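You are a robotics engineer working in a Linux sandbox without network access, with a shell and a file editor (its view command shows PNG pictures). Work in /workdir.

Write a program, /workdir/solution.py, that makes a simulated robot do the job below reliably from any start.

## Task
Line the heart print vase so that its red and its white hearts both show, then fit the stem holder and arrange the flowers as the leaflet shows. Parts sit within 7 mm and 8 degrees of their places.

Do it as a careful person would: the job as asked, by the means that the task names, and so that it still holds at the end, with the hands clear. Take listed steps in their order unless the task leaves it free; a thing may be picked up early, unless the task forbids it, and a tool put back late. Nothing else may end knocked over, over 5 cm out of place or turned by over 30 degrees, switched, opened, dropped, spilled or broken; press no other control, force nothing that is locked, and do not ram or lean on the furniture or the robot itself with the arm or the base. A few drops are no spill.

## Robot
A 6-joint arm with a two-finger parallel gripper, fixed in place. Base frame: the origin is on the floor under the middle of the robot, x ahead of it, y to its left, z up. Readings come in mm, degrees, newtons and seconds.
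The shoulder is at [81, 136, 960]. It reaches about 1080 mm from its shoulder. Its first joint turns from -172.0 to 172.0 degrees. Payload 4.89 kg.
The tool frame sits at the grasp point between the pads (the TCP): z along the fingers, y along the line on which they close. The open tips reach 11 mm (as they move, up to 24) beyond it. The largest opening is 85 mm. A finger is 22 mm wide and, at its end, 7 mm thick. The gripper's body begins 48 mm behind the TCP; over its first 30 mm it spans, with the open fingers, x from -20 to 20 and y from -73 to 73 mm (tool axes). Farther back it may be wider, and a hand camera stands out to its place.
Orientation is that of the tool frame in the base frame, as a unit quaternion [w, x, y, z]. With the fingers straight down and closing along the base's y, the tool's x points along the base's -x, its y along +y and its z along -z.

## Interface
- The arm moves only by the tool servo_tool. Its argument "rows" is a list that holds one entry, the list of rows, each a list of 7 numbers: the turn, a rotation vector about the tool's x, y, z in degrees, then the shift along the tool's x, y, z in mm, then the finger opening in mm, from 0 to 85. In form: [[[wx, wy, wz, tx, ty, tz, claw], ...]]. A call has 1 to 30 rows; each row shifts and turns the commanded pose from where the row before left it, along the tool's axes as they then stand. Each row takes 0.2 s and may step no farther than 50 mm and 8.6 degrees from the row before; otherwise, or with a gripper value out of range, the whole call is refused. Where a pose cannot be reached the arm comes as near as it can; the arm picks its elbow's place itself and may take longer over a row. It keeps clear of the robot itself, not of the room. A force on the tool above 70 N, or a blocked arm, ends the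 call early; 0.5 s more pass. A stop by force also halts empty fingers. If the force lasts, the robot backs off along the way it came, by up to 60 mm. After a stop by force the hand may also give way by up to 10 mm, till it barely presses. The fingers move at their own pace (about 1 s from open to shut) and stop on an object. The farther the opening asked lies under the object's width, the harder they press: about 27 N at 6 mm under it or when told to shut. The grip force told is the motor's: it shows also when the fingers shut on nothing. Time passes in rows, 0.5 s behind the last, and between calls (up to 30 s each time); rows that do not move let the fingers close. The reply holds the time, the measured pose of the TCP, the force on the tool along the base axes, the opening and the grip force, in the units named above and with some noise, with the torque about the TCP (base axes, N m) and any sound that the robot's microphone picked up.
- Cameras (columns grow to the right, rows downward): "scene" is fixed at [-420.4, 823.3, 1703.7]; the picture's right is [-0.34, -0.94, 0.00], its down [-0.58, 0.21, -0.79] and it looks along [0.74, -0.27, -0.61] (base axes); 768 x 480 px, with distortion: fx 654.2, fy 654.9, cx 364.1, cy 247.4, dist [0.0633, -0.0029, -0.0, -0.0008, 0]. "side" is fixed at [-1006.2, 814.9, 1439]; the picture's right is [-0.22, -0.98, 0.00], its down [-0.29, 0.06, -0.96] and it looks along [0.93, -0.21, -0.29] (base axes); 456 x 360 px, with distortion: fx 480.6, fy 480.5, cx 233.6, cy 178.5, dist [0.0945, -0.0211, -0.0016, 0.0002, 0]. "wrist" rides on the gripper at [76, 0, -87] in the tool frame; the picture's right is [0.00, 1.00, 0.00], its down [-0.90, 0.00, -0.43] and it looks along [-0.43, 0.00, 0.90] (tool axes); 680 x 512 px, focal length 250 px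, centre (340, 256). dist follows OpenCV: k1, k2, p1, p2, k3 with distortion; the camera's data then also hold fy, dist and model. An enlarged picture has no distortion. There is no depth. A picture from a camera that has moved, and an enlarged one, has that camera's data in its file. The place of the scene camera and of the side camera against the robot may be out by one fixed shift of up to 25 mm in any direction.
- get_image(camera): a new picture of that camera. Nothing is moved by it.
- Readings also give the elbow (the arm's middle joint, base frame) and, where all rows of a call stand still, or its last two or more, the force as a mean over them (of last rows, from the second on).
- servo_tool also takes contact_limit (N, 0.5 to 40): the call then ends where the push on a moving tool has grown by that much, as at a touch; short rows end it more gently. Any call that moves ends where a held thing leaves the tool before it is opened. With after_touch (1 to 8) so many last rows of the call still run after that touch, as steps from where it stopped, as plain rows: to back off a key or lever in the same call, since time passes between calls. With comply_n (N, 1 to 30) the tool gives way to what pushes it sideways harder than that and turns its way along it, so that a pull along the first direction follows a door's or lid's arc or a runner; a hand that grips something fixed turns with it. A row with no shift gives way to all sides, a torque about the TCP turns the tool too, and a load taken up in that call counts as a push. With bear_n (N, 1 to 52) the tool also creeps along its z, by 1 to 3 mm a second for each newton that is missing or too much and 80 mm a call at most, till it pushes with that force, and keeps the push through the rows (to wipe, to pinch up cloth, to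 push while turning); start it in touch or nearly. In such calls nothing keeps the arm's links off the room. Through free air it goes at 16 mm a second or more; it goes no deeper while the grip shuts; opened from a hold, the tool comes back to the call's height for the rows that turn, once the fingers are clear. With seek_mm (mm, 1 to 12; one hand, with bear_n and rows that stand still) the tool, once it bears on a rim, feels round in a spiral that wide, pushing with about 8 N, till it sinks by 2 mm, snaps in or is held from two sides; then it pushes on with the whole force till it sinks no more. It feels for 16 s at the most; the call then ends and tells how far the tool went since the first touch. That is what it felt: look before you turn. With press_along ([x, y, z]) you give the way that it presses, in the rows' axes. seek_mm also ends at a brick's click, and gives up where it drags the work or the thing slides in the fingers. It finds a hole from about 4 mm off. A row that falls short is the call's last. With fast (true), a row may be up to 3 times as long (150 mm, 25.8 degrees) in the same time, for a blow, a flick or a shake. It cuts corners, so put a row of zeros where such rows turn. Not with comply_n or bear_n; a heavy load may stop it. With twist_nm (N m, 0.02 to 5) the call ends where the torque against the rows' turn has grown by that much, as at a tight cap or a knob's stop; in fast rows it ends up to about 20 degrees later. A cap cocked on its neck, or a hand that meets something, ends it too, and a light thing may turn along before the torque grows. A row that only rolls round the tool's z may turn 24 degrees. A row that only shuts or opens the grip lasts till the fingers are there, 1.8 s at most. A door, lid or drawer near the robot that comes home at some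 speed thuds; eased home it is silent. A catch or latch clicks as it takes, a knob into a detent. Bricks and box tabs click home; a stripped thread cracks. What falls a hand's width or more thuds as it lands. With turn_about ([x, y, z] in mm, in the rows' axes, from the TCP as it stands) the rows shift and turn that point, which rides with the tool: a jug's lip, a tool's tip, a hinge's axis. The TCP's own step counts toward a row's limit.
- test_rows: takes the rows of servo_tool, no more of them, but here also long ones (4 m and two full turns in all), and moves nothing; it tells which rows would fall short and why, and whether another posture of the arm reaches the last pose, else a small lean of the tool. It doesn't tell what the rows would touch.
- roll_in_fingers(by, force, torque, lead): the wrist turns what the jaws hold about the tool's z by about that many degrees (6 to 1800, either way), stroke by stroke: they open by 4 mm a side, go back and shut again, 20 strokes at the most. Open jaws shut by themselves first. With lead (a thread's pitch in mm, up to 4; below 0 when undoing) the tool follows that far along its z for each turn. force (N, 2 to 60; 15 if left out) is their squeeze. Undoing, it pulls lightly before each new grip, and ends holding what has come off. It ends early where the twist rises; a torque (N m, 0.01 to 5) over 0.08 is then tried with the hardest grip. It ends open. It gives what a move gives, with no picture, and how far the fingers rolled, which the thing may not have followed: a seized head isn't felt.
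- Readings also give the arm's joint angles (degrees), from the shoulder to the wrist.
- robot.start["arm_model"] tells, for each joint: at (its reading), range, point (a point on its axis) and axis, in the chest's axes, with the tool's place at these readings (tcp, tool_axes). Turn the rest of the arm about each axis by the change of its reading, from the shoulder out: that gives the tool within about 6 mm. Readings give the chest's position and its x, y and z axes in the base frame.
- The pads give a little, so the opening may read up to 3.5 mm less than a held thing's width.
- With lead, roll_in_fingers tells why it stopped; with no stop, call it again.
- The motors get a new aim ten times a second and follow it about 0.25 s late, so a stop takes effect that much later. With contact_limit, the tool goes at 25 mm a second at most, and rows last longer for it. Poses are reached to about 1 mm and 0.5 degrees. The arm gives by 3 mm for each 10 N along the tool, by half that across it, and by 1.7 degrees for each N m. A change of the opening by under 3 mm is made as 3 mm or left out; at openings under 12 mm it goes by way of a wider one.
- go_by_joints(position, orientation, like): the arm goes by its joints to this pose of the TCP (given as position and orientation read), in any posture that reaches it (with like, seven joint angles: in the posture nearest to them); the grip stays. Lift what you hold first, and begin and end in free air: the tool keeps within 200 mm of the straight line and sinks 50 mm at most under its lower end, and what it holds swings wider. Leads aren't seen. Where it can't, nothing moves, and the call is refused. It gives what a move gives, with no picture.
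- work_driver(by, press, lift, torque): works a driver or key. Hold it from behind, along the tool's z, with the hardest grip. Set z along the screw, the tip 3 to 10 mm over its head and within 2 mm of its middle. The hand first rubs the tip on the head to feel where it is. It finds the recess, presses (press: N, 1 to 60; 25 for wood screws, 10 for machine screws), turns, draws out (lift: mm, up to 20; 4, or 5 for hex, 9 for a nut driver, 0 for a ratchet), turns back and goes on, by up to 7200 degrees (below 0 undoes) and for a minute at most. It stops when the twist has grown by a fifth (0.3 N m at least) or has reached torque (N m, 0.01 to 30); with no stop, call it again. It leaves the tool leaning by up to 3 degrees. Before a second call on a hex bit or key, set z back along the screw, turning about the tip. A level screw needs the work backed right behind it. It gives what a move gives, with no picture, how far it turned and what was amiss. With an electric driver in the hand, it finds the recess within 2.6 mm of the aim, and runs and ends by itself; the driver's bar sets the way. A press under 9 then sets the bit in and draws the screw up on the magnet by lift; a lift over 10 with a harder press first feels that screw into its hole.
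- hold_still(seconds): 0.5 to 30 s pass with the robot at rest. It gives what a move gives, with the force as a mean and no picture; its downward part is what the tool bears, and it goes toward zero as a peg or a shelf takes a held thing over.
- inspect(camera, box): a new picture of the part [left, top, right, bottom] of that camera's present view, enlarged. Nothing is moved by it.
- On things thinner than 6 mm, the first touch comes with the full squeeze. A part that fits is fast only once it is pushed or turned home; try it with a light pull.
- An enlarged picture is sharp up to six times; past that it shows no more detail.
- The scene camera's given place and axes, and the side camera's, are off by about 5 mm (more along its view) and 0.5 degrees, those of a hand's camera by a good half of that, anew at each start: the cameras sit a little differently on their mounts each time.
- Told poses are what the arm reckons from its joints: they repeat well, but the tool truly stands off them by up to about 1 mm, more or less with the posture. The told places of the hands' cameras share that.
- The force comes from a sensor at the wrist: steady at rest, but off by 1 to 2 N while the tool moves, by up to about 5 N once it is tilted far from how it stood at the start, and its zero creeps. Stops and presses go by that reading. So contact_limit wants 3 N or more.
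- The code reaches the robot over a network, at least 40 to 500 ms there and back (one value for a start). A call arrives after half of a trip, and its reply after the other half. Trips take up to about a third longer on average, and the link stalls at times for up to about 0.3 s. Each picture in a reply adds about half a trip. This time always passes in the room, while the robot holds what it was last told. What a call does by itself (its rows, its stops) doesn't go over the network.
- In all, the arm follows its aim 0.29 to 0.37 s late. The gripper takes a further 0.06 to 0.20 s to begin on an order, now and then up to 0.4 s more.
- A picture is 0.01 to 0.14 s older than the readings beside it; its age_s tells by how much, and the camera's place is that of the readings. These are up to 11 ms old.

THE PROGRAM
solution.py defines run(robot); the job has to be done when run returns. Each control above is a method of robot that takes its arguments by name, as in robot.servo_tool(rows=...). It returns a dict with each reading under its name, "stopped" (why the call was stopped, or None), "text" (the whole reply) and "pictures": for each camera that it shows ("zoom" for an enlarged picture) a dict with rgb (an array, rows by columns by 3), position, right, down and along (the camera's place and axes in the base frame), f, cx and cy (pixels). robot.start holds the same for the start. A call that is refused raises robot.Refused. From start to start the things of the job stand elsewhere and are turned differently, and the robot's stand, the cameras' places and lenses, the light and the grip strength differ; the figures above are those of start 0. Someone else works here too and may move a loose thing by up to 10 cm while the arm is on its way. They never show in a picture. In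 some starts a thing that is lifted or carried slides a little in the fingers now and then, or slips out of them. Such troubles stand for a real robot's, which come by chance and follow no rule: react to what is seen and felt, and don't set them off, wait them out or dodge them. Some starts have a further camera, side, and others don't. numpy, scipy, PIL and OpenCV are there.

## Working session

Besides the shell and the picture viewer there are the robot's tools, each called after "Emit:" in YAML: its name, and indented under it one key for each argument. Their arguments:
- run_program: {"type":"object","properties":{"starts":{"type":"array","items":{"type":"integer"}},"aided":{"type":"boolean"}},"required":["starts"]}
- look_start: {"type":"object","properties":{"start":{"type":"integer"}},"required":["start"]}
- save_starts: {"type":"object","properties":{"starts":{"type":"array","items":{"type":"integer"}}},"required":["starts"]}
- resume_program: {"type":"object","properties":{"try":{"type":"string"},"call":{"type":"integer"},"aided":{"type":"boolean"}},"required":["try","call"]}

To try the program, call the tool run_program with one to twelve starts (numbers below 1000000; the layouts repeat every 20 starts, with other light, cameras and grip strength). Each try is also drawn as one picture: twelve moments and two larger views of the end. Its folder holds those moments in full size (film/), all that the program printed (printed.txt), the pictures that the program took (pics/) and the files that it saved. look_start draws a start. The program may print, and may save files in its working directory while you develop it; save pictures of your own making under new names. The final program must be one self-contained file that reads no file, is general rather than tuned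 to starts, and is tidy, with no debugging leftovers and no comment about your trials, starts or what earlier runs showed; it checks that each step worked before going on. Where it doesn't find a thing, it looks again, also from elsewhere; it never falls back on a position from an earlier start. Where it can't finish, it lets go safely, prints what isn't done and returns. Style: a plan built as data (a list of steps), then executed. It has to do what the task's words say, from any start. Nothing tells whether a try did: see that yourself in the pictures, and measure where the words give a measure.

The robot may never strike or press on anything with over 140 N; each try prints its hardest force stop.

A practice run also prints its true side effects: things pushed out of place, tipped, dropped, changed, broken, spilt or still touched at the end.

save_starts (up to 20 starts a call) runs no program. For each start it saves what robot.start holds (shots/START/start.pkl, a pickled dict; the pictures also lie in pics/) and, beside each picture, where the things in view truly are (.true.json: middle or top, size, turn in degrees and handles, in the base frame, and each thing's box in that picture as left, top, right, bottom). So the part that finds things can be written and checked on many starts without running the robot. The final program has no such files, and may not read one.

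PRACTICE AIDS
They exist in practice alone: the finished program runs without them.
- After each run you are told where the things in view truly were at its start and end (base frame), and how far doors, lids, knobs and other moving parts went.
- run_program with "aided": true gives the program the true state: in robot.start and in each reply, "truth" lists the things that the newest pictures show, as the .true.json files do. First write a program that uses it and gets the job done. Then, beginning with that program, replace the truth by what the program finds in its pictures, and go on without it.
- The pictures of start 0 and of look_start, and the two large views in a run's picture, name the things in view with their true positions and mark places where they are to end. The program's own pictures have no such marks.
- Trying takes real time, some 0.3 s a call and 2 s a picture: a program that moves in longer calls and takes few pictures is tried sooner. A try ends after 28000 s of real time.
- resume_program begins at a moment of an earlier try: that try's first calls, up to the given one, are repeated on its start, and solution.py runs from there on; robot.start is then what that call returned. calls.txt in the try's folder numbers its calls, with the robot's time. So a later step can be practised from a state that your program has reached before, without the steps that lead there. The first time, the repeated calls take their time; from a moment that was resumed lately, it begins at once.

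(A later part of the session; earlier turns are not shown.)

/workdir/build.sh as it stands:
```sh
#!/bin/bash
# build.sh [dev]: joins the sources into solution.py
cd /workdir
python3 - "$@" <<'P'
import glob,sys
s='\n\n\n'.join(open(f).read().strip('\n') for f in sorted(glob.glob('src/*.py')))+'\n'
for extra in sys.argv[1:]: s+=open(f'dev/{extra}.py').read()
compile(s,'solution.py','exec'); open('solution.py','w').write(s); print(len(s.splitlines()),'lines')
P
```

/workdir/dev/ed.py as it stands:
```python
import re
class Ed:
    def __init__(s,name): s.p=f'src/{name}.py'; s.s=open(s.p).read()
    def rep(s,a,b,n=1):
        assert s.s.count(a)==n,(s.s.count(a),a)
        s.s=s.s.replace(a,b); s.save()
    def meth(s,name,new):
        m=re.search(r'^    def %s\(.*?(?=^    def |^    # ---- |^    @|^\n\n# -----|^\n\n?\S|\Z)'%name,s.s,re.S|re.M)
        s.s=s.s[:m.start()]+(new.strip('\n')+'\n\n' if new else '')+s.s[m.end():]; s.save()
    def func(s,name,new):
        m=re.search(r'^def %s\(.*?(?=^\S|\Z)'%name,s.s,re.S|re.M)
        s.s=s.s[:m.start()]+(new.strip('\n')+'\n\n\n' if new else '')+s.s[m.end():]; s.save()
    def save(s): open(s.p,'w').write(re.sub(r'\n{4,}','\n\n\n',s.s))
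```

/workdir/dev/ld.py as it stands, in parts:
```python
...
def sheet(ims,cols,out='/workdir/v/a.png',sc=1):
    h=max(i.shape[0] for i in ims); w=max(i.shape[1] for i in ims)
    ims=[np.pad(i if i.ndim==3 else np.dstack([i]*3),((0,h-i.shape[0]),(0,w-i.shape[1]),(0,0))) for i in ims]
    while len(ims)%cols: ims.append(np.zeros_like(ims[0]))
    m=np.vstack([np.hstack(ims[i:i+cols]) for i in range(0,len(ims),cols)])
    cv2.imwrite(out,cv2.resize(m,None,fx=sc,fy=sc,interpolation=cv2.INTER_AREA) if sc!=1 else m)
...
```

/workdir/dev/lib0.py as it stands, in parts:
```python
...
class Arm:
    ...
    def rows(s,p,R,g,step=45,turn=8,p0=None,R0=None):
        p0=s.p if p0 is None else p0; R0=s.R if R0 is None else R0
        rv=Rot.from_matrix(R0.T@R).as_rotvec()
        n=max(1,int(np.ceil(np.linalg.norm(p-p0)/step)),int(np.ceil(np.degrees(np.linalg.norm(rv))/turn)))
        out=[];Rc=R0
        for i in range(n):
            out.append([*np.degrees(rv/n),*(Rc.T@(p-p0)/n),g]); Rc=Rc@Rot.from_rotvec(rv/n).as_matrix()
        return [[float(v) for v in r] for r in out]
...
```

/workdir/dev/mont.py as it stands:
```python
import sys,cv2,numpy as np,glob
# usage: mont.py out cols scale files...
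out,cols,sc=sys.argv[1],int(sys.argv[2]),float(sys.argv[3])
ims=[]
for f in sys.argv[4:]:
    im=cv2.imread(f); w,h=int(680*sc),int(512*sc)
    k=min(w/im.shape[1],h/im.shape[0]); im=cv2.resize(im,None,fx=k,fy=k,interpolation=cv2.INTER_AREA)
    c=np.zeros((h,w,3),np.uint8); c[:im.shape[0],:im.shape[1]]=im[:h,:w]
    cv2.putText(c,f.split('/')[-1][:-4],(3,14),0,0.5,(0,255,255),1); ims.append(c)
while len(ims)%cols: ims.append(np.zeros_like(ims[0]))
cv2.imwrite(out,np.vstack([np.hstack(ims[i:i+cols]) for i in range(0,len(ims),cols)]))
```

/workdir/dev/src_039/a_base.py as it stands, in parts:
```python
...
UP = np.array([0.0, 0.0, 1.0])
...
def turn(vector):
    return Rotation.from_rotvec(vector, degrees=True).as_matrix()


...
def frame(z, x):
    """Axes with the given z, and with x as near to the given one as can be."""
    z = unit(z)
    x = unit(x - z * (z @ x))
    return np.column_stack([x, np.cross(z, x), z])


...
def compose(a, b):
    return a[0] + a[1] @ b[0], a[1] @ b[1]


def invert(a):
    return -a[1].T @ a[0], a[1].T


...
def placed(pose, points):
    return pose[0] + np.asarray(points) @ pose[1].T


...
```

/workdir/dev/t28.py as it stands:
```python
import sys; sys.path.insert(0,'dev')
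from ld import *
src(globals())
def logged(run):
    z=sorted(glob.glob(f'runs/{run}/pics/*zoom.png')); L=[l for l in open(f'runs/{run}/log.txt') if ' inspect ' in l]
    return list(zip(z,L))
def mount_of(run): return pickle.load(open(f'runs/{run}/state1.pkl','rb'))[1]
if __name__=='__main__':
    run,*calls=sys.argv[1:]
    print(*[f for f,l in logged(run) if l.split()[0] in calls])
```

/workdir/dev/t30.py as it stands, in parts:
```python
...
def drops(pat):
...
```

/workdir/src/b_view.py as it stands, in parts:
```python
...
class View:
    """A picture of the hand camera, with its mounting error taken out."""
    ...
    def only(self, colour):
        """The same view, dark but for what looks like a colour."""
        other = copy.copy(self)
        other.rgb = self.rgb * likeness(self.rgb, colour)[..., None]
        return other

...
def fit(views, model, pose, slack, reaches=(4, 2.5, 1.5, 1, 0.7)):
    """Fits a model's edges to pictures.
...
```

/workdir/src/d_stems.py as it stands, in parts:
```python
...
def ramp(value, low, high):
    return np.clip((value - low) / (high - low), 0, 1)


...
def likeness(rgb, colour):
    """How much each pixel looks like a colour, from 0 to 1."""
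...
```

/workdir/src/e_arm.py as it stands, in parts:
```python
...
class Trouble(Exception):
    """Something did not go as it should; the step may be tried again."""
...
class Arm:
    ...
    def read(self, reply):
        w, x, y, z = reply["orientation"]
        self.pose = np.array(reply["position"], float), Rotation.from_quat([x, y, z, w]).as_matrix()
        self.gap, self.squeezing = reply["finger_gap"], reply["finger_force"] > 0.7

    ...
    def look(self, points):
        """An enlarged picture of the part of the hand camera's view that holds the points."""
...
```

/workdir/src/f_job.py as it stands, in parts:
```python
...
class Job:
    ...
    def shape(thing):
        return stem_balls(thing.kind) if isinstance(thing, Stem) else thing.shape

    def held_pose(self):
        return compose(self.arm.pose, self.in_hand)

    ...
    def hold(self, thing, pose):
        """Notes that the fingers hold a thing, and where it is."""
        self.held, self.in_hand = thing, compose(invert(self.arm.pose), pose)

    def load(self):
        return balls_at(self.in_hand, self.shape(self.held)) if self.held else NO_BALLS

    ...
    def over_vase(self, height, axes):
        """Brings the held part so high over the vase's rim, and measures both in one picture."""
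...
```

```bash
cd /workdir && python3 dev/summ.py 040 | cut -c1-400; grep -n "fit liner_edges" runs/040_start74/log.txt | tail -8 | cut -c1-200; sed -n '/=== step 5/,/=== step 6/p' runs/040_start67/log.txt | cut -c1-190 | head -70
```

```text
040_start62 |0 o o o B |1 lip0.44 n1(0.4,1.0) |2 lip0.41 n1(0.1,0.6) n1(-0.2,0.0) |3 B d37 |4 |5 d32 |6 d32 |7 d32 |8 d31 |9 d32 |10 H5 F6 d32 |11 d32 |12 H7 F5 d32 |13
040_start66 |0 o o o B |1 lip0.45 n1(1.3,-0.5) |2 lip0.40 n1(0.1,-0.3) n1(-0.2,-0.1) |3 B d37 |4 REGRIP |5 d32 |6 d33 |7 d33 |8 d33 |9 H1? d33 |10 d32 |11 H6 d33 |12 d33 |13
040_start67 |0 o o o B |1 !!! Trouble('the pink liner is not where it was') |1 lip0.44 n1(-0.4,-0.9) |2 lip0.36 n1(0.3,-1.0) n1(0.2,-0.7) |3 B d-1 d-0 d38 |4 |5 LEFT !!! Slipped('it slipped out of the fingers') |5 d32 |6 d32 |7 F3 d33 |8 d30 |9 H10? d3 F14? F15 H1? d32 |10 d32 |11 d33 |12 d32 |13
040_start73 |0 o o o B |1 lip0.40 n1(0.0,-0.1) |2 lip0.48 n1(0.2,-0.4) n1(0.4,0.2) |3 B d37 |4 |5 d33 |6 d33 |7 H4 F3 d33 |8 H4 F5 d33 |9 d33 |10 d33 |11 H7 F7 d33 |12 H5 F5 H6 H7 d34 |13
040_start74 |0 o o o B |1 !!! Trouble('the pink liner is not seen in the fingers') |1 !!! Trouble('the pink liner is not seen in the fingers') |1 !!! Trouble('the pink liner is not seen in the fingers') |1 !!! Trouble('the pink liner is not seen in the fingers') |1 !!! Trouble('the pink liner is not seen in the fingers') |1 !!! Trouble('the pink liner is not seen in the fingers')
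040_start75 |0 o o o B |1 lip0.44 n1(-0.4,0.6) |2 lip0.45 n1(-0.1,-0.2) n1(-0.0,0.2) |3 B d-0 d37 |4 |5 d33 |6 d32 |7 H6 F5 d33 |8 d32 |9 H78 d50 |10 H6 F6 d32 |11 d33 |12 H7 d33 |13
040_start76 |0 o o o B |1 lip0.44 n1(0.3,-0.3) |2 lip0.39 n1(0.0,-0.7) n1(-0.5,0.2) |3 B d38 |4 |5 d33 |6 d33 |7 d33 |8 d33 |9 H9? d50 |10 d33 |11 H13 H14 d33 |12 d33 |13
040_start77 |0 o o o B |1 lip0.41 n1(-1.3,-1.4) |2 lip0.33 n1(0.4,-0.3) n1(-0.4,0.0) |3 B d37 |4 |5 d33 |6 d32 |7 d33 |8 d32 |9 H45 d33 |10 d33 |11 d33 |12 H3 H7 d32 |13
040_start78 |0 o o o B |1 lip0.29 n1(0.7,-0.0) |2 lip0.46 n2(0.6,0.1) n1(0.1,0.3) |3 B d37 |4 |5 d33 |6 d33 |7 d33 |8 d32 |9 H69 d33 |10 d33 |11 d32 |12 d33 |13
040_start79 |0 o o o B |1 lip0.40 n1(-0.1,0.2) |2 lip0.55 n1(-0.7,-0.6) n1(-0.8,-0.2) |3 B d38 |4 |5 d33 |6 d33 |7 d33 |8 d33 |9 H32 d33 |10 d33 |11 d34 |12 H5 F6 d33 |13
040_start80 |0 o o o B |1 lip0.35 n1(0.4,-0.0) |2 lip0.35 n1(0.7,0.2) n1(0.2,0.8) |3 B d38 |4 |5 H4 F4 d34 |6 d32 |7 d33 |8 d32 |9 H55 d6 F15 H79 d34 |10 d33 |11 d33 |12 H9 H1? d33 |13
040_start81 |0 o o o B |1 lip0.35 n1(-0.4,-1.2) |2 lip0.36 n1(-0.7,0.2) n1(0.1,0.4) |3 B d37 |4 |5 d33 |6 d33 |7 d33 |8 d32 |9 H63 d50 |10 d33 |11 d33 |12 d33 |13
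95:       > fit liner_edges [ 494.8  700.2 1048.8] d[-1.5 -0.6 -5.6] turn[-1.5  0.9 -4.4] q=0.50 
96:       > fit liner_edges [ 495.5  701.2 1047.8] d[ 0.7  1.  -1. ] turn[ 0.  -0.2  1. ] q=0.54 
104:       > fit liner_edges [ 494.5  698.2 1052.1] d[-2.8 -2.5 -2.7] turn[-1.4  0.7 -5. ] q=0.55 
105:       > fit liner_edges [ 494.7  699.5 1051.8] d[ 0.3  1.3 -0.3] turn[ 0.  -0.   0.6] q=0.41 
113:       > fit liner_edges [ 495.2  699.4 1051. ] d[-1.9 -1.7 -4.2] turn[ -1.7   0.7 -13.2] q=0.55 
114:       > fit liner_edges [ 496.4  701.4 1050.1] d[ 1.2  2.  -0.9] turn[-0.4 -0.  -0. ] q=0.51 
122:       > fit liner_edges [ 494.   698.8 1052.1] d[-3.1 -2.  -3. ] turn[-1.4  0.8  8.2] q=0.56 
123:       > fit liner_edges [ 493.7  699.4 1051.5] d[-0.3  0.6 -0.6] turn[ 0.6 -0.5  1.4] q=0.41 
=== step 5 plant ['white rosebud', 45] after call 119 wall 212s cpu 14s
       > route [ 546.  518. 1132.] [622. 387. 939.] 
120  174.0 travel<take_stem<plant             12 [623.1 387.5 938.8] F [-2.1  1.3 -2.5] g 45.1 0.1  
121        look<see_standing<take_stem        inspect [218, 70, 454, 248]
       > trace white rosebud end[ 0.2 -0.  34.6] head[  0.7  -0.  123. ] seen=0.99 
122  175.4 settle<take_stem<plant             1 [623.2 387.  938.6] F [-1.7  0.3 -1.9] g 44.7 0.1  
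123  178.3 feel<take_stem<plant               10 [623.2 386.8 894.1] F [-2.   1.2 -2. ] g 44.7 0.1  
124        look<see_standing<take_stem        inspect [199, 128, 474, 334]
       > trace white rosebud end[ 0.5  0.  34.6] head[ -0.2  -0.  123. ] seen=0.99 
125  179.7 settle<grip_stem<take_stem         1 [622.  385.8 894.4] F [-2.4  1.  -2.8] g 45.1 0.0  
126  181.8 grip<grip_stem<take_stem           3 [621.8 385.7 894.7] F [-2.4  1.4 -0.1] g 24.4 16.4  
127        look<see_neck<grip_stem            inspect [265, 228, 405, 334]
       > neck_shift -1.6 
128  183.9 take_stem<plant                    7 [621.8 385.8 932.4] F [-1.1  1.8 -2.1] g 19.9 0.1 stopped in row 6: the held thing left the tool; the commanded pose is  
!!! Slipped('it slipped out of the fingers')
129  185.4 grip<recover                       3 [621.8 385.8 932.4] F [-1.1  1.6 -2.1] g 19.9 0.0  
130  187.3 grip<recover                       3 [621.8 385.8 932.5] F [-1.4  1.8 -2. ] g 39.9 0.0  
131  189.9 feel<recover                       9 [621.7 385.8 972.8] F [-2.3  0.9 -2.8] g 39.9 0.0  
=== step 5 plant ['white rosebud', 45] after call 131 wall 230s cpu 15s
       > route [622. 386. 939.] 
132  191.9 travel<take_stem<plant             1 [621.9 386.6 938.7] F [-1.2  1.1 -2.1] g 45.1 0.1  
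133        look<see_standing<take_stem        inspect [218, 71, 454, 248]
       > trace white rosebud end[-0.7  0.  35.8] head[ -1.7   0.  123. ] seen=0.99 
134  193.4 settle<take_stem<plant             1 [622.3 388.2 938.6] F [-2.6  0.9 -2.2] g 45.1 0.2  
135  196.3 feel<take_stem<plant               10 [622.2 387.9 893.5] F [-1.4  1.2 -2.4] g 45.1 0.1  
136        look<see_standing<take_stem        inspect [201, 130, 473, 336]
       > trace white rosebud end[ 0.5  0.  34.6] head[  0.2   0.  123. ] seen=0.99 
137  197.7 settle<grip_stem<take_stem         1 [621.4 388.3 893.7] F [-0.9  1.3 -2.5] g 45.1 0.0  
138  199.8 grip<grip_stem<take_stem           3 [621.2 388.2 894.2] F [-1.1  1.1 -1.9] g 23.9 16.1  
139        look<see_neck<grip_stem            inspect [263, 229, 403, 335]
       > neck_shift -2.0 
140  203.1 take_stem<plant                    7 [621.3 389.2 946. ] F [-1.8  1.7 -2.5] g 24.4 15.8  
141        look<see_tip<take_stem             inspect [205, 99, 470, 298]
       > trace white rosebud end[-0.2  0.  -0.4] head[ -0.5   0.  123. ] seen=1.00 
       > neck_shift -2.4 
       > neck_shift -2.0 
       > tip_seen [ 1.4  1.2 -0.4] 
       > take_stem white rosebud 45 lean 48 
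       > route [ 578.  429. 1069.] [ 638.  569. 1096.] [ 605.  687. 1049.] 
142  209.0 travel<aim<plant                   21 [ 605.2  686.9 1049. ] F [-1.2  0.7 -1.9] g 24.4 15.4  
143        look<aim<plant                     inspect [193, 26, 553, 298]
       > fit holder_edges [528.1 685.8 911.4] d[-2.3  0.5  0.4] turn[-0.   0.2 -0.3] q=0.72 
       > fit holder_edges [528.  685.8 911.3] d[ 0.2 -0.1  0.3] turn[0.1 0.2 0.5] q=0.96 
       > trace white rosebud end[-0.5  0.  -1.9] head[  0.2  -0.  123. ] seen=1.00 
       > neck_shift -2.0 
       > neck_shift -2.0 
       > tip_seen [-0.4 -0.2  0.1] 
144  210.5 settle<aim<plant                   1 [ 600.1  687.3 1040.4] F [-0.3  0.9 -1.7] g 24.4 15.0  
145  213.0 feel<push_in<plant                 8 [ 595.6  687.7 1026.9] F [-1.3  0.5 -0.9] g 24.4 16.0  
146  215.8 feel<push_in<plant                 12 [ 588.5  686.1 1004.1] F [-1.   0.1 -0.8] g 24.4 15.1 stopped in row 11: the force on the tool changed by as much as was ask 
147        look<see_neck<push_in              inspect [266, 229, 402, 331]
       > neck_shift -1.8 
       > push_in depth 32.9 
148  218.0 grip<let_go<plant                  3 [ 588.5  686.1 1004.2] F [-1.3  0.4 -1.4] g 40.7 0.1  
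149  219.7 let_go<plant                       4 [ 602.4  687.7 1046.8] F [-1.5  0.4 -1.8] g 40.7 0.1  
150        look<see_planted<plant             inspect [204, 75, 454, 263]
       > trace white rosebud end[-0.   0.  28.9] head[ -1.   -2.3 123. ] seen=0.99 
       > neck_shift -2.2 
       > see_planted ('white', np.float64(0.9948186528497409), np.float64(-0.1999999999999993)) 
=== step 6 plant ['white rosebud', 225] after call 150 wall 265s cpu 16s
```

```bash
cd /workdir && sed -n '/=== step 1/,$p' runs/040_start74/log.txt | cut -c1-170 | head -42; cat dev/ld.py | head -60; python3 dev/mont.py /tmp/m.png 2 0.8 $(python3 dev/t28.py 040_start74 $(grep "look<see_held_part" runs/040_start74/log.txt | awk '{print $1}' | head -2))
```

```text
=== step 1 line_vase [] after call 15 wall 33s cpu 6s
       > route [ 459.  648. 1031.] 
 16   24.4 travel<view<find                   6 [ 459.6  647.6 1030.8] F [ 0.1  1.9 -0.3] g 85.2 0.1  
 17        look<view<find                     inspect [235, 139, 469, 315]
       > heart_print 0.28 
       > fit vase_edges [497.9 702.4 903.1] d[ 0.4  0.6 -1.9] turn[-0.2 -0.   0. ] q=0.59 
       > fit vase_edges [496.9 700.7 904.1] d[ 0.4  0.6 -0.9] turn[ 0.1 -0.2 -0. ] q=0.75 
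       > heart_print 0.24 
 18        look<is_lined<line_vase            inspect [264, 149, 434, 277]
       > fit liner_outline [497.1 700.6 897.9] d[ 0.2 -0.  -0.1] turn[ 0.2  0.  -0. ] q=0.19 
       > is_lined False 
       > route [ 365.  752. 1020.] 
 19   27.4 travel<view<find                   4 [ 365.   752.2 1019.3] F [0.7 1.6 0.6] g 85.2 0.1  
 20        look<view<find                     inspect [228, 128, 478, 316]
       > fit liner_edges [394.4 812.6 892.5] d[ 0.9  0.8 -1.5] turn[-0.  -0.1  0. ] q=0.80 
       > fit liner_edges [394.4 812.7 892.5] d[ 0.3  1.  -1.5] turn[-0.  -0.1  0. ] q=0.80 
       > fit liner_edges [393.9 811.7 886.1] d[ 0.4 -0.1  0.1] turn[ 0.  -0.1 -0. ] q=0.40 
       > fit liner_edges [397.1 816.6 888.2] d[-1.  -1.4  2.2] turn[-0.3 -0.3  0. ] q=0.68 
       > route [390. 807. 939.] 
 21   30.0 travel<pick<line_vase              3 [389.8 807.4 938.6] F [0.3 2.1 0.2] g 85.2 0.0  
 22        look<check<pick                    inspect [212, 90, 468, 283]
       > fit liner_edges [394.6 812.7 892.9] d[ 0.2  0.1 -1.1] turn[-0.   0.1 -0. ] q=0.90 
       > fit liner_edges [394.6 812.7 892.9] d[-0.4  0.3 -1.1] turn[-0. -0. -0.] q=0.89 
 23   31.3 settle<pick<line_vase              1 [391.  807.1 938.9] F [0.1 2.2 0.9] g 85.2 0.0  
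 24   34.1 feel<pick<line_vase                10 [390.8 807.1 893.8] F [0.3 2.7 0.9] g 85.2 0.1  
 25        look<check<pick                    inspect [186, 110, 498, 344]
       > fit liner_edges [394.8 812.8 892.8] d[ 0.2  0.1 -1.2] turn[-0.1  0.1  0. ] q=0.92 
       > fit liner_edges [394.8 812.8 892.8] d[ 0.4  1.1 -1.2] turn[-0.1  0.   0. ] q=0.92 
 26   36.1 grip<pick<line_vase                3 [390.7 807.2 894.8] F [0.5 3.3 3.1] g 70.8 5.2  
 27   38.1 pick<line_vase                     6 [390.6 806.8 944.2] F [1.2 2.7 0.4] g 70.4 4.7  
       > route [ 544.  790. 1107.] [ 493.  695. 1057.] 
 28   41.1 travel<over_vase<line_vase         9 [ 492.7  694.4 1056.4] F [0.4 2.6 0.8] g 70.4 3.7  
 29        look<see_held_part<over_vase       inspect [171, 87, 512, 343]
       > fit liner_edges [ 492.8  696.6 1052.7] d[-4.  -3.4 -1.8] turn[-1.1  0.5 -7.3] q=0.52 
       > fit liner_edges [ 492.9  698.1 1052.4] d[ 0.1  1.5 -0.4] turn[ 0.1 -0.   0.4] q=0.37 
!!! Trouble('the pink liner is not seen in the fingers')
 30   42.8 grip<recover                       3 [ 492.7  694.5 1056.4] F [0.4 2.1 0.5] g 70.4 4.2  
 31   45.4 feel<recover                       9 [ 492.9  694.6 1096.3] F [0.5 2.6 0.5] g 70.4 4.0  
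=== step 1 line_vase [] after call 31 wall 59s cpu 6s
       > route [ 493.  695. 1057.] 
 32   46.4 travel<over_vase<line_vase         1 [ 493.1  695.3 1057.4] F [0.5 2.7 0.7] g 70.4 4.2  
 33        look<see_held_part<over_vase       inspect [171, 87, 512, 343]
import glob,pickle,sys,time
import numpy as np
np.set_printoptions(precision=2, suppress=True, linewidth=170)
def src(g,pat='src/[a-e]_*.py'):
    for f in sorted(glob.glob('/workdir/'+pat)): exec(compile(open(f).read(),f,'exec'),g)
def datasets():
    for f in sorted(glob.glob('/workdir/runs/013_*/data.pkl')):
        d=pickle.load(open(f,'rb')); d['name']=f.split('/')[-2]; yield d
def tr(d,n): return [t for k,t in d['truth'].items() if k[0]==n]
NOM=(np.zeros(3),np.eye(3))
import cv2
def draw(view,pose,edges,col=(0,255,0),im=None):
    im=np.ascontiguousarray(view.rgb[:,:,::-1].astype(np.uint8)) if im is None else im
    P=pose[0]+edges[0]@pose[1].T
    for u in view.project(P): cv2.circle(im,(int(round(u[0]*16)),int(round(u[1]*16))),12,col,-1,cv2.LINE_AA,4)
    return im
def sheet(ims,cols,out='/workdir/v/a.png',sc=1):
    h=max(i.shape[0] for i in ims); w=max(i.shape[1] for i in ims)
    ims=[np.pad(i if i.ndim==3 else np.dstack([i]*3),((0,h-i.shape[0]),(0,w-i.shape[1]),(0,0))) for i in ims]
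    while len(ims)%cols: ims.append(np.zeros_like(ims[0]))
    m=np.vstack([np.hstack(ims[i:i+cols]) for i in range(0,len(ims),cols)])
    cv2.imwrite(out,cv2.resize(m,None,fx=sc,fy=sc,interpolation=cv2.INTER_AREA) if sc!=1 else m)
import json
def load(f):
    d=json.load(open(f[:-4]+'.json')); d['rgb']=np.ascontiguousarray(cv2.imread(f)[:,:,::-1]); return d
def pics(run): return sorted(glob.glob(f'/workdir/runs/{run}*/pics/*zoom.png'))
```

View /tmp/m.png

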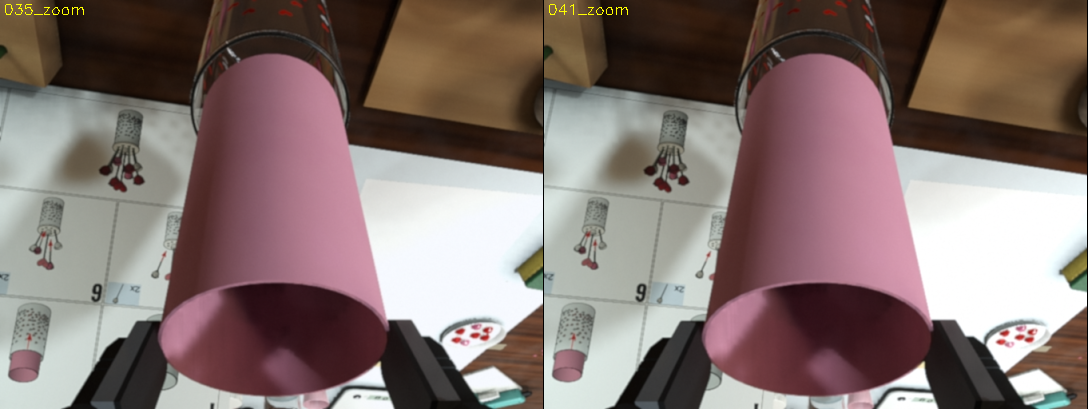

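```bash
cd /workdir && cat > dev/t37.py <<'P'
import sys; sys.path.insert(0,"dev")
from t28 import *
import re
np.set_printoptions(precision=1,suppress=True)
V=lambda s:np.array(re.split('[ ,]+',s.strip()),float)
def rosy(v):
    r,g,b=np.moveaxis(v.rgb+4,-1,0); o=copy.copy(v); o.rgb=v.rgb*ramp(r*b/g**2,1.15,1.35)[...,None]; return o
ims=[]
for run in sorted(glob.glob('runs/03[79]_*')+glob.glob('runs/04*')):
    run=run[5:]; m=mount_of(run); L=open(f'runs/{run}/log.txt').read().split('=== step 2')[0]
    P=[(f,l) for f,l in logged(run) if 'see_held_part' in l][:L.count('look<see_held_part')]
    gap=float(re.search(r'travel<over_vase.*? g ([0-9.]+)',L).group(1)); ih=None; rows=[]
    for k,(f,l) in enumerate(P[:14 if '67' in run else 2]):
        v=View(load(f),m,None)
        cam=frame(np.array([-0.43,0,0.9]),np.array([0,1.,0])); ax=v.told[1]@cam.T; tool=(v.told[0]-ax@[76,0,-87],ax)
        if ih is None: ih=(np.array([-5.5,0,4.]),frame(np.array([-.4226,0,-.9063]),np.array([1.,0,0])))
        pose=compose(tool,ih); pose=pose[0],frame(pose[1][:,2],tool[1][:,0]); e=partial(liner_edges,width=gap)
        st=[pose]+[fit([w],e,pose,(4,4,4,5,5,.1),(8,6,4,2.5,1.5))[0] for w in (v,v.only('pink'),rosy(v))]
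        fs=[fit([v],e,s,(1,1,1,1,1,.1),(1.3,.9,.7)) for s in st]
        b=max(fs,key=lambda x:x[1])[0]; ih=compose(invert(tool),b)
        rows.append(' '.join(f'{q:.2f}/{np.linalg.norm(placed(p,-126*UP)-placed(b,-126*UP)):.1f}' for p,q in fs))
        if '74' in run and k==0: ims+=[v.only('pink').rgb[:,:,::-1].astype(np.uint8),rosy(v).rgb[:,:,::-1].astype(np.uint8)]
    print(run[:3],run[9:],' | '.join(rows))
sheet(ims,2,sc=.7)
P
python3 dev/t37.py
```

```text
037 49 0.79/0.4 0.86/0.0 0.86/0.0 0.87/0.0 | 0.87/0.0 0.88/0.0 0.88/0.0 0.88/0.0
037 57 0.95/0.0 0.94/0.4 0.94/0.5 0.94/0.4 | 0.93/0.0 0.93/0.0 0.93/0.0 0.93/0.0
037 59 0.93/0.0 0.93/0.0 0.93/0.0 0.93/0.0 | 0.87/0.0 0.87/0.0 0.87/0.0 0.87/0.0
037 60 0.78/0.4 0.89/0.0 0.86/0.2 0.87/0.2 | 0.91/0.0 0.91/0.0 0.91/0.0 0.91/0.0
039 61 0.84/0.1 0.93/0.0 0.93/0.0 0.93/0.0 | 0.86/0.0 0.86/0.0 0.86/0.0 0.86/0.0
039 62 0.96/0.0 0.96/0.0 0.96/0.0 0.96/0.0 | 0.92/0.2 0.91/0.2 0.92/0.0 0.92/0.0
039 63 0.72/1.6 0.87/0.0 0.86/0.0 0.86/0.0 | 0.83/0.1 0.83/0.1 0.84/0.0 0.84/0.1
039 64 0.87/0.0 0.88/0.0 0.88/0.0 0.88/0.0 | 0.87/0.0 0.88/0.0 0.88/0.0 0.88/0.0
039 65 0.71/0.4 0.93/0.0 0.93/0.0 0.93/0.0 | 0.91/0.0 0.91/0.0 0.91/0.0 0.91/0.0
039 66 0.93/0.0 0.94/0.0 0.92/0.6 0.92/0.6 | 0.93/0.0 0.94/0.0 0.93/0.0 0.94/0.0
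039 67 0.80/1.7 0.87/0.0 0.88/0.0 0.88/0.0 | 0.87/0.0 0.86/0.3 0.85/0.3 0.85/0.3 | 0.89/0.1 0.89/0.0 0.92/0.0 0.89/0.0 | 0.91/0.0 0.90/0.1 0.90/0.0 0.90/0.1 | 0.86/1.0 0.91/0.0 0.90/0.0 0.90/0.0 | 0.90/0.0 0.90/0.0 0.89/0.0 0.89/0.0 | 0.83/0.2 0.85/0.2 0.86/0.0 0.86/0.0 | 0.81/1.5 0.88/0.0 0.90/0.0 0.89/0.0 | 0.80/2.1 0.90/0.0 0.91/0.0 0.91/0.0 | 0.79/1.7 0.94/0.0 0.94/0.0 0.93/0.0 | 0.84/0.5 0.94/0.0 0.94/0.0 0.94/0.0 | 0.94/0.0 0.95/0.0 0.96/0.0 0.95/0.0 | 0.76/2.1 0.97/0.0 0.96/0.0 0.96/0.0 | 0.94/0.0 0.94/0.0 0.94/0.0 0.94/0.0
039 68 0.90/0.0 0.90/0.0 0.89/0.0 0.89/0.0 | 0.89/0.0 0.89/0.0 0.89/0.0 0.89/0.0
039 69 0.84/0.1 0.89/0.0 0.90/0.0 0.90/0.0 | 0.93/0.0 0.93/0.0 0.92/0.0 0.92/0.0
039 70 0.84/0.2 0.86/0.2 0.87/0.0 0.88/0.0 | 0.85/0.0 0.84/0.1 0.82/0.8 0.82/0.8
039 71 0.89/0.0 0.89/0.0 0.87/0.5 0.88/0.5 | 0.86/0.0 0.85/0.0 0.80/0.4 0.80/0.4
039 72 0.90/0.3 0.92/0.3 0.90/0.2 0.92/0.0 | 0.90/0.0 0.89/0.0 0.90/0.0 0.89/0.0
040 62 0.95/0.0 0.95/0.0 0.95/0.0 0.95/0.0 | 0.87/0.2 0.92/0.0 0.91/0.1 0.90/0.1
040 66 0.92/0.7 0.96/0.0 0.94/0.2 0.94/0.2 | 0.98/0.0 0.98/0.0 0.98/0.1 0.98/0.1
040 67 0.85/2.0 0.89/0.0 0.91/0.0 0.91/0.0 | 0.91/0.1 0.92/0.0 0.92/0.0 0.92/0.0
040 73 0.81/0.4 0.81/0.2 0.88/0.0 0.88/0.0 | 0.89/0.2 0.91/0.0 0.91/0.0 0.91/0.0
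040 74 0.48/10.2 0.57/5.7 0.76/0.1 0.76/0.0 | 0.78/0.8 0.84/0.0 0.81/0.4 0.82/0.0
040 75 0.95/0.0 0.95/0.0 0.95/0.0 0.95/0.0 | 0.92/0.0 0.91/0.0 0.92/0.3 0.92/0.3
040 76 0.65/0.8 0.92/0.0 0.91/0.3 0.91/0.3 | 0.93/0.0 0.93/0.0 0.93/0.0 0.93/0.0
040 77 0.96/0.0 0.96/0.0 0.96/0.0 0.96/0.0 | 0.88/0.0 0.86/1.9 0.87/0.0 0.87/0.0
040 78 0.88/0.0 0.88/0.0 0.85/0.3 0.85/0.3 | 0.84/0.0 0.84/0.0 0.84/0.0 0.82/0.3
040 79 0.57/2.2 0.92/0.0 0.92/0.0 0.92/0.0 | 0.86/0.1 0.87/0.0 0.83/0.1 0.83/0.1
040 80 0.89/0.0 0.88/0.0 0.86/0.1 0.87/0.1 | 0.82/0.0 0.79/1.4 0.77/1.4 0.79/1.4
040 81 0.89/0.0 0.89/0.0 0.89/0.0 0.90/0.0 | 0.85/0.9 0.91/0.0 0.84/0.9 0.84/0.9
```

View /workdir/v/a.png

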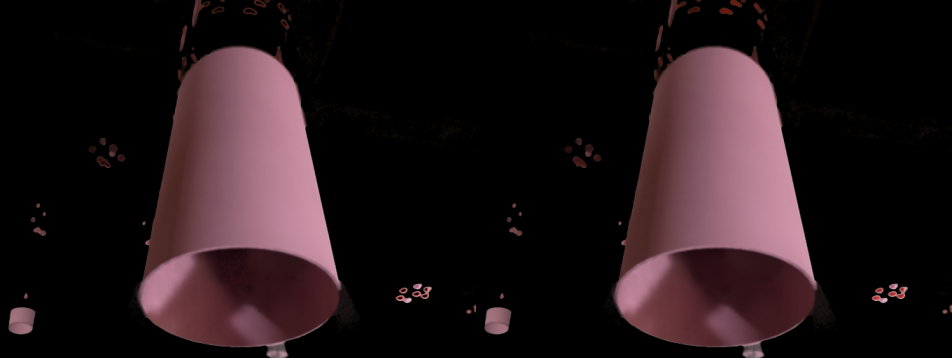

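```bash
cd /workdir && cat > dev/e5.py <<'P'
import sys; sys.path.insert(0,'dev')
from ed import Ed
f=Ed('f_job')
f.meth('see_held_part','''
    def see_held_part(self, beside=np.zeros((0, 3))):
        """Measures how the liner or the holder sits in the fingers, and gives the picture."""
        part, pose = self.held, self.held_pose()
        view = self.arm.look(np.vstack([placed(pose, part.shape[:, :3] * 1.35), beside]))
        edges, plain, slack = part.edges, view, np.ones(6)
        if part is self.liner:
            pose = pose[0], frame(pose[1][:, 2], self.arm.pose[1][:, 0])
            edges, plain, slack[5] = partial(liner_edges, width=self.arm.gap), view.only("pink"), 0.02
        fits = [fit([view], edges, pose, slack, (1.3, 0.9, 0.7))]
        for swing in (0, -5, 5, -11, 11):
            start = pose[0], turn(swing * self.arm.pose[1][:, 1]) @ pose[1]
            start = fit([plain], edges, start, 4.5 * slack, (8, 6, 4, 2.5, 1.5))[0]
            fits.append(fit([view], edges, start, slack, (1.3, 0.9, 0.7)))
            best, quality = max(fits, key=lambda found: found[1])
            if quality > 0.8:
                break
        if quality < 0.55:
            raise Trouble(f"the {part.name} is not seen in the fingers")
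        self.hold(part, best)
        return view
''')
P
python3 dev/e5.py; ./build.sh dbg; for d in runs/040*; do awk '/look<see_held_part/{f=1;b=0;next} f&&/> fit holder/{split($0,a,"q="); if(a[2]+0>b)b=a[2]+0; next} f&&/see_held_part/{if(b>0)printf "%.2f ",b; f=0}' $d/log.txt; echo -n "| "; done; echo; grep -A12 "H32\|zzz" /dev/null; sed -n '/=== step 3/,/=== step 4/p' runs/040_start67/log.txt | grep -v "route\|travel\|settle\|fit holder" | cut -c1-190 | sed -n 4,50p
```

```text
1664 lines
0.83 0.81 0.82 0.80 | 0.81 0.81 0.81 0.80 | 0.87 0.85 0.86 0.86 | 0.89 0.87 0.86 0.87 | | 0.84 0.84 0.84 0.82 | 0.89 0.88 0.90 0.87 | 0.86 0.91 0.88 0.87 | 0.83 0.88 0.87 0.85 0.82 | 0.83 0.83 0.84 0.85 | 0.75 0.74 0.76 0.76 | 0.87 0.84 0.81 0.83 | 
       > find_block [643.  488.3 763. ] yaw -58 w0.62 p0.88 w0.99 r0.39 p0.49 r0.98 r0.66 h1.00 r0.99 (0.8s)
 85        look<see_standing<take_stem        inspect [258, 187, 408, 301]
       > fit heart_edges [693.4 520.1 763.2] d[-2.2 -1.1  0.2] turn[-0.1  0.9  0.4] q=0.98 
 87  128.8 feel<take_stem<plant               10 [692.4 518.3 959.8] F [-1.3  1.5 -0.9] g 64.5 0.1  
 89  131.8 grip<grip_stem<take_stem           3 [692.2 517.8 960.1] F [-1.1  0.9 -1.6] g 49.6 23.2  
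 90        look<see_neck<grip_stem            inspect [279, 232, 392, 317]
       > neck_shift -3.0 
 91  134.4 take_stem<plant                    7 [ 693.1  517.5 1011.8] F [-1.1  0.7 -1.9] g 49.6 23.0  
       > take_stem heart pick None lean 25 (0.9s)
 93        look<see_tip<see_held_stem         inspect [230, 120, 448, 284]
       > trace heart pick end[-2.2 -0.  -0.6] head[ -1.5  -0.  186. ] seen=1.00 
       > neck_shift -2.4 
       > neck_shift -3.0 
       > tip_seen [-1.3  2.   0.6] 
       > see_held_stem in hand [ 77.8   1.6 180.3] axis [-24.   -0.1 -52. ] | at [411.4 633.7 937.7] mid [ 411.3  632.8 1038.2] true [] (0.9s)
 95        look<aim<plant                     inspect [195, 66, 486, 285]
 97  143.6 feel<push_in<plant                 8 [ 527.7  679.6 1128.6] F [-1.3  1.1 -0.8] g 49.6 22.6 stopped in row 5: the force on the tool changed by as much as was aske 
       > push_in depth -1.7 
 98  144.8 plant                              2 [ 527.7  679.4 1140.9] F [-1.   1.  -1.8] g 49.6 22.6  
100        look<see_tip<see_held_stem         inspect [232, 121, 450, 285]
       > trace heart pick end[ 0.   0.  -4.1] head[  0.7   0.  186. ] seen=1.00 
       > neck_shift -3.6 
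       > neck_shift -3.0 
       > tip_seen [-0.1 -0.2 -0.6] 
       > see_held_stem in hand [ 78.3   1.6 180.8] axis [-24.1  -0.3 -52. ] | at [412.8 630.4 936.6] mid [ 413.5  630.4 1037.1] true [] 
102        look<aim<plant                     inspect [197, 67, 485, 284]
104  151.7 feel<push_in<plant                 7 [ 528.3  681.  1128.6] F [-1.3  0.8 -0.7] g 49.6 22.4 stopped in row 5: the force on the tool changed by as much as was aske 
       > push_in depth -0.9 
105  153.0 plant                              2 [ 528.3  680.9 1141.1] F [-1.4  0.8 -2.1] g 49.6 22.6  
107        look<see_tip<see_held_stem         inspect [233, 121, 450, 284]
       > trace heart pick end[ 0.2  0.  -3.1] head[ -0.   0. 186.] seen=1.00 
       > neck_shift -3.0 
       > neck_shift -2.0 
       > tip_seen [ 0.4  0.1 -0.8] 
       > see_held_stem in hand [ 78.3   1.4 181.6] axis [-24.   -0.2 -52. ] | at [414.7 631.6 935.8] mid [ 414.4  631.2 1036.3] true [] 
109        look<aim<plant                     inspect [198, 68, 484, 283]
112  161.6 feel<push_in<plant                 7 [ 528.3  681.8 1119.3] F [-1.4  1.5 -1.4] g 49.6 23.3  
113  164.8 feel<push_in<plant                 13 [ 528.8  681.8 1090.5] F [-1.8  1.1 -1.1] g 49.6 22.4 stopped in row 12: the force on the tool changed by as much as was ask 
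114        look<see_neck<push_in              inspect [287, 231, 401, 316]
       > neck_shift -2.2 
       > push_in depth 38.0 
115  167.0 grip<let_go<plant                  3 [ 528.7  681.8 1090.5] F [-1.9  0.8 -1.5] g 60.1 0.1  
116  168.7 let_go<plant                       4 [ 528.6  681.9 1135. ] F [-1.1  1.5 -2.1] g 60.1 0.0  
117        look<see_planted<plant             inspect [237, 115, 450, 276]
       > see_planted 0 
=== step 4 square_heart [] after call 117 wall 211s cpu 14s
```

```bash
cd /workdir && python3 - <<'P'
import glob,re
n=0
for d in sorted(glob.glob('runs/0*/log.txt')):
    L=open(d).read().split('\n'); tg=None
    if any('=== step 12' in l for l in L): n+=1
    for i,l in enumerate(L):
        if l.startswith('=== step'): st=l.split(' after')[0][4:]
        if re.search(r'grip<(pick|grip_stem|take_stem)',l): tg=float(l.split()[1]); zg=l.split('[')[1].split(']')[0]
        elif 'left the tool' in l:
            print(d[5:-8],st,'t+%.1f'%(float(l.split()[1])-tg) if tg else '',l.split()[2],'from',zg,'at',l.split('[')[1].split(']')[0])
print(n,'whole runs')
P
```

```text
032_start49 step 2 fit_holder [] t+1.8 pick<fit_holder from 301.3 755.3 832.8 at 301.2 755.5 880.7
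033_start43 step 11 plant ['red rose', 180] t+10.6 travel<aim<plant from 625.3 590.8 930.  at  431.6  717.2 1099.2
033_start49 step 2 fit_holder [] t+5.5 travel<over_vase<fit_holder from 301.1 755.2 832.5 at 386.4 711.8 936.6
033_start49 step 3 plant ['heart pick', None] t+197.6 travel<view<find from 691.9 522.8 959.5 at  625.3  341.1 1085. 
033_start57 step 2 fit_holder [] t+2.2 pick<fit_holder from 283.2 776.  832.3 at 283.1 776.2 882.2
039_start62 step 2 fit_holder [] t+1.9 pick<fit_holder from 320.9 733.4 832.8 at 321.2 733.  880.8
040_start67 step 5 plant ['white rosebud', 45] t+2.1 take_stem<plant from 621.8 385.7 894.7 at 621.8 385.8 932.4
58 whole runs
```

```bash
cd /workdir && cat dev/t30.py; cat dev/x5.py; python3 - <<'P'
import pickle
s=pickle.load(open('/workdir/shots/0/start.pkl','rb')); print(s['arm_model']['range'])
P
```

```text
import sys; sys.path.insert(0,'dev')
from ld import *
src(globals(),'src/*.py')
np.set_printoptions(precision=0,suppress=True)
UV=np.array([[1,1,0],[-1,1,0],[0,0,2**.5]])/2**.5
def drops(pat):
    for f in sorted(glob.glob(f'runs/{pat}*/drops.pkl')):
        known=[]
        for i,d in enumerate(pickle.load(open(f,'rb'))):
            vs=[]
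            for x in d['views']:
                v=View.__new__(View); v.__dict__.update(x); v.rgb=v.rgb.astype(np.float32); vs.append(v)
            ts={tuple(t['centre']):t for c,T in d['truth'] for t in T if t['name']==d['kind'] and 'centre' in t}
            stems=[(x[1],x[2]) for x in d['state'][0]['stems'][1]]
            K={k.name:k for k in BUNCH}
            mids=[placed(s['pose'],K[n].length/2*UP) for n,s in stems if s['pose'] is not None]+known
            new=[t for c,t in ts.items() if min([np.linalg.norm(np.array(c)-m) for m in mids]+[99])>12]
            d.update(views=vs,new=new,name=f.split('/')[1][9:]+f'.{i}',kind=K[d['kind']],stems=[(K[n],s) for n,s in stems],old=list(known))
            known+= [np.array(t['centre']) for t in new]
            yield d
if __name__=='__main__':
  for d in drops('038'):
    print(d['name'],d['kind'].name[:5],f"{d['share']:.2f}",UV@d['at'][0],'->',*[f"{UV@t['centre']} tilt {t['tilt']:.0f} dist {np.linalg.norm((t['centre']-d['at'][0])[:2]):.0f};" for t in d['new']])

# drop experiment: lets stems go on their way, takes pictures, carries on without them
_rnd=np.random.default_rng(int(_time.time()))
_plant=Job.plant; _DROPS=[]
def _fall_views(j,middle):
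    return [j.view(middle,230,side,tilt,dist) for side,tilt,dist in ((-35,15,380),(0,0,380),(35,15,380),(0,35,400))]
def _xplant(j,kind,angle):
    if _rnd.random()>(0.3 if kind is HEART else 0.6): return _plant(j,kind,angle)
    j.take_stem(kind,angle); stem=j.held
    hole=Hole.of(j.holder.pose,angle)
    _,az,lean=j.ways_in(kind,hole,j.holder.pose,j.obstacles(),[angle_between(-j.in_hand[1][:,2],UP)])[0]
    way=[j.arm.pose]+j.arm.route(j.over_hole(angle,az,lean,14),j.obstacles(),j.load())
    d=np.cumsum([0]+[apart(a,b) for a,b in itertools.pairwise(way)]); x=_rnd.random()*d[-1]; k=np.searchsorted(d,x)
    p,a=between(way[k-1],way[k],[(x-d[k-1])/(d[k]-d[k-1])])
    j.arm.move(*way[1:k],(p[0],a[0])); at=j.held_pose(); j.held=None; stem.state='fallen'; stem.pose=None
    j.arm.grip(j.arm.gap+8); j.robot.hold_still(seconds=2)
    views=_fall_views(j,np.append(at[0][:2],TABLE+50))
    for v in views: v.rgb=v.rgb.astype(np.float16)
    _DROPS.append(dict(kind=kind.name,at=at,views=[v.__dict__ for v in views],truth=_ALL[-4:],state=_state(j),share=x/d[-1]))
    _pk.dump(_DROPS,open('drops.pkl','wb')); _log('DROP',kind.name,at[0],x/d[-1])
PLAN=[(n,_step(i,_xplant) if n.startswith('put') else (lambda j:None) if n.startswith('square') else f,a) for i,(n,f,a) in enumerate(PLAN)]
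[[-170.0, 170.0], [-95.0, 112.0], [0.0, 0.0], [2.0, 164.0], [-66.0, 273.0], [-170.0, 170.0], [-175.0, 175.0]]
```

```bash
cd /workdir && python3 dev/t30.py | cut -c1-150
```

```text
1.0 heart 0.04 [ 884. -123.  826.] -> [ 849. -167.  805.] tilt 87 dist 57;
1.1 white 0.54 [833. -54. 953.] -> [ 892. -161.    9.] tilt 84 dist 122;
1.2 pink  0.29 [775. -80. 873.] -> [240. -66.  68.] tilt 180 dist 535;
1.3 red r 0.95 [901. 110. 947.] -> [919. 117. 771.] tilt 84 dist 20;
1.4 red r 0.04 [ 853. -185.  824.] -> [ 808. -232.  797.] tilt 104 dist 65;
1.5 red r 0.73 [816.  39. 968.] -> [ 798. -284.  788.] tilt 97 dist 324;
2.0 heart 0.04 [ 888. -110.  826.] -> [ 858. -110.  805.] tilt 87 dist 29;
2.1 white 0.54 [831.  68. 902.] -> [822. 113. 769.] tilt 84 dist 46;
2.2 pink  0.29 [804. -74. 831.] -> [ 485. -272.    9.] tilt 84 dist 375;
2.3 red r 0.95 [880. 161. 940.] -> [762. 134. 771.] tilt 84 dist 120;
2.4 red r 0.04 [885. -30. 831.] -> [854.  11. 771.] tilt 84 dist 51;
2.5 red r 0.73 [822.  76. 930.] -> [771. -66. 884.] tilt 180 dist 151;
4.0 white 0.59 [788. -46. 950.] -> [-204.  503.    9.] tilt 84 dist 1133;
4.1 white 0.16 [762.   3. 849.] -> [307. -27.   9.] tilt 84 dist 456;
4.2 pink  0.12 [744. -68. 842.] -> [705. -94. 769.] tilt 84 dist 47;
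4.3 red r 0.15 [ 783. -145.  841.] -> [ 815. -153.  810.] tilt 84 dist 34;
4.4 red r 0.56 [824.  48. 910.] -> [793.  66. 771.] tilt 84 dist 35;
4.5 red r 0.80 [ 753.  124. 1007.] -> [246. 107.  40.] tilt 107 dist 507;
5.0 heart 0.04 [ 885. -103.  825.] -> [ 875. -161.  812.] tilt 92 dist 58;
5.1 white 0.54 [829.  28. 937.] -> [889. -40. 814.] tilt 135 dist 91;
5.2 pink  0.29 [833. -86. 892.] -> [923. -33. 799.] tilt 115 dist 104;
5.3 red r 0.95 [871.  86. 937.] -> [955. -43. 826.] tilt 134 dist 155;
5.4 red r 0.04 [888. -45. 830.] -> [681. 180. 765.] tilt 80 dist 306;
5.5 red r 0.73 [828.  -1. 916.] -> [955. -83.  11.] tilt 84 dist 151;
6.0 heart 0.86 [879.  95. 989.] -> [897.  94. 976.] tilt 19 dist 18;
6.1 white 0.37 [793.  17. 891.] -> [812.  30. 769.] tilt 84 dist 23;
6.2 pink  0.62 [796.  36. 940.] -> [267. -24.   9.] tilt 84 dist 532;
6.3 pink  0.50 [783. -49. 842.] -> [639. -37.   9.] tilt 84 dist 144;
7.0 white 0.15 [767.   3. 843.] -> [ 768. -417.    9.] tilt 84 dist 420;
7.1 pink  0.37 [777.  32. 920.] -> [ 899. -251.    9.] tilt 84 dist 308;
7.2 pink  0.20 [779. -43. 870.] -> [  32. -448.    9.] tilt 84 dist 850;
7.3 red r 0.68 [1022.   66. 1034.] -> [926. 156. 771.] tilt 84 dist 131;
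7.4 red r 0.98 [864.  79. 929.] -> [690. 117. 771.] tilt 84 dist 178;
7.5 red r 0.83 [838. 123. 950.] -> [805. 118. 771.] tilt 84 dist 33;
7.6 red r 0.51 [837.  41. 914.] -> [823.  71.  11.] tilt 84 dist 33;
```

```bash
cd /workdir && cat > dev/t38.py <<'P'
import sys; sys.path.insert(0,'dev')
from t30 import *
ims=[]
for d in drops('038'):
    if d['name'] in sys.argv[1:]:
        v=d['views'][1]; ims+=[v.rgb[:,:,::-1].astype(np.uint8),(255*likeness(v.rgb,d['kind'].stem_colour)).astype(np.uint8)]
sheet(ims,4,sc=.55)
P
python3 dev/t38.py 2.1 2.3 4.2 4.3 1.0 7.3
```

```text
(no output)
```

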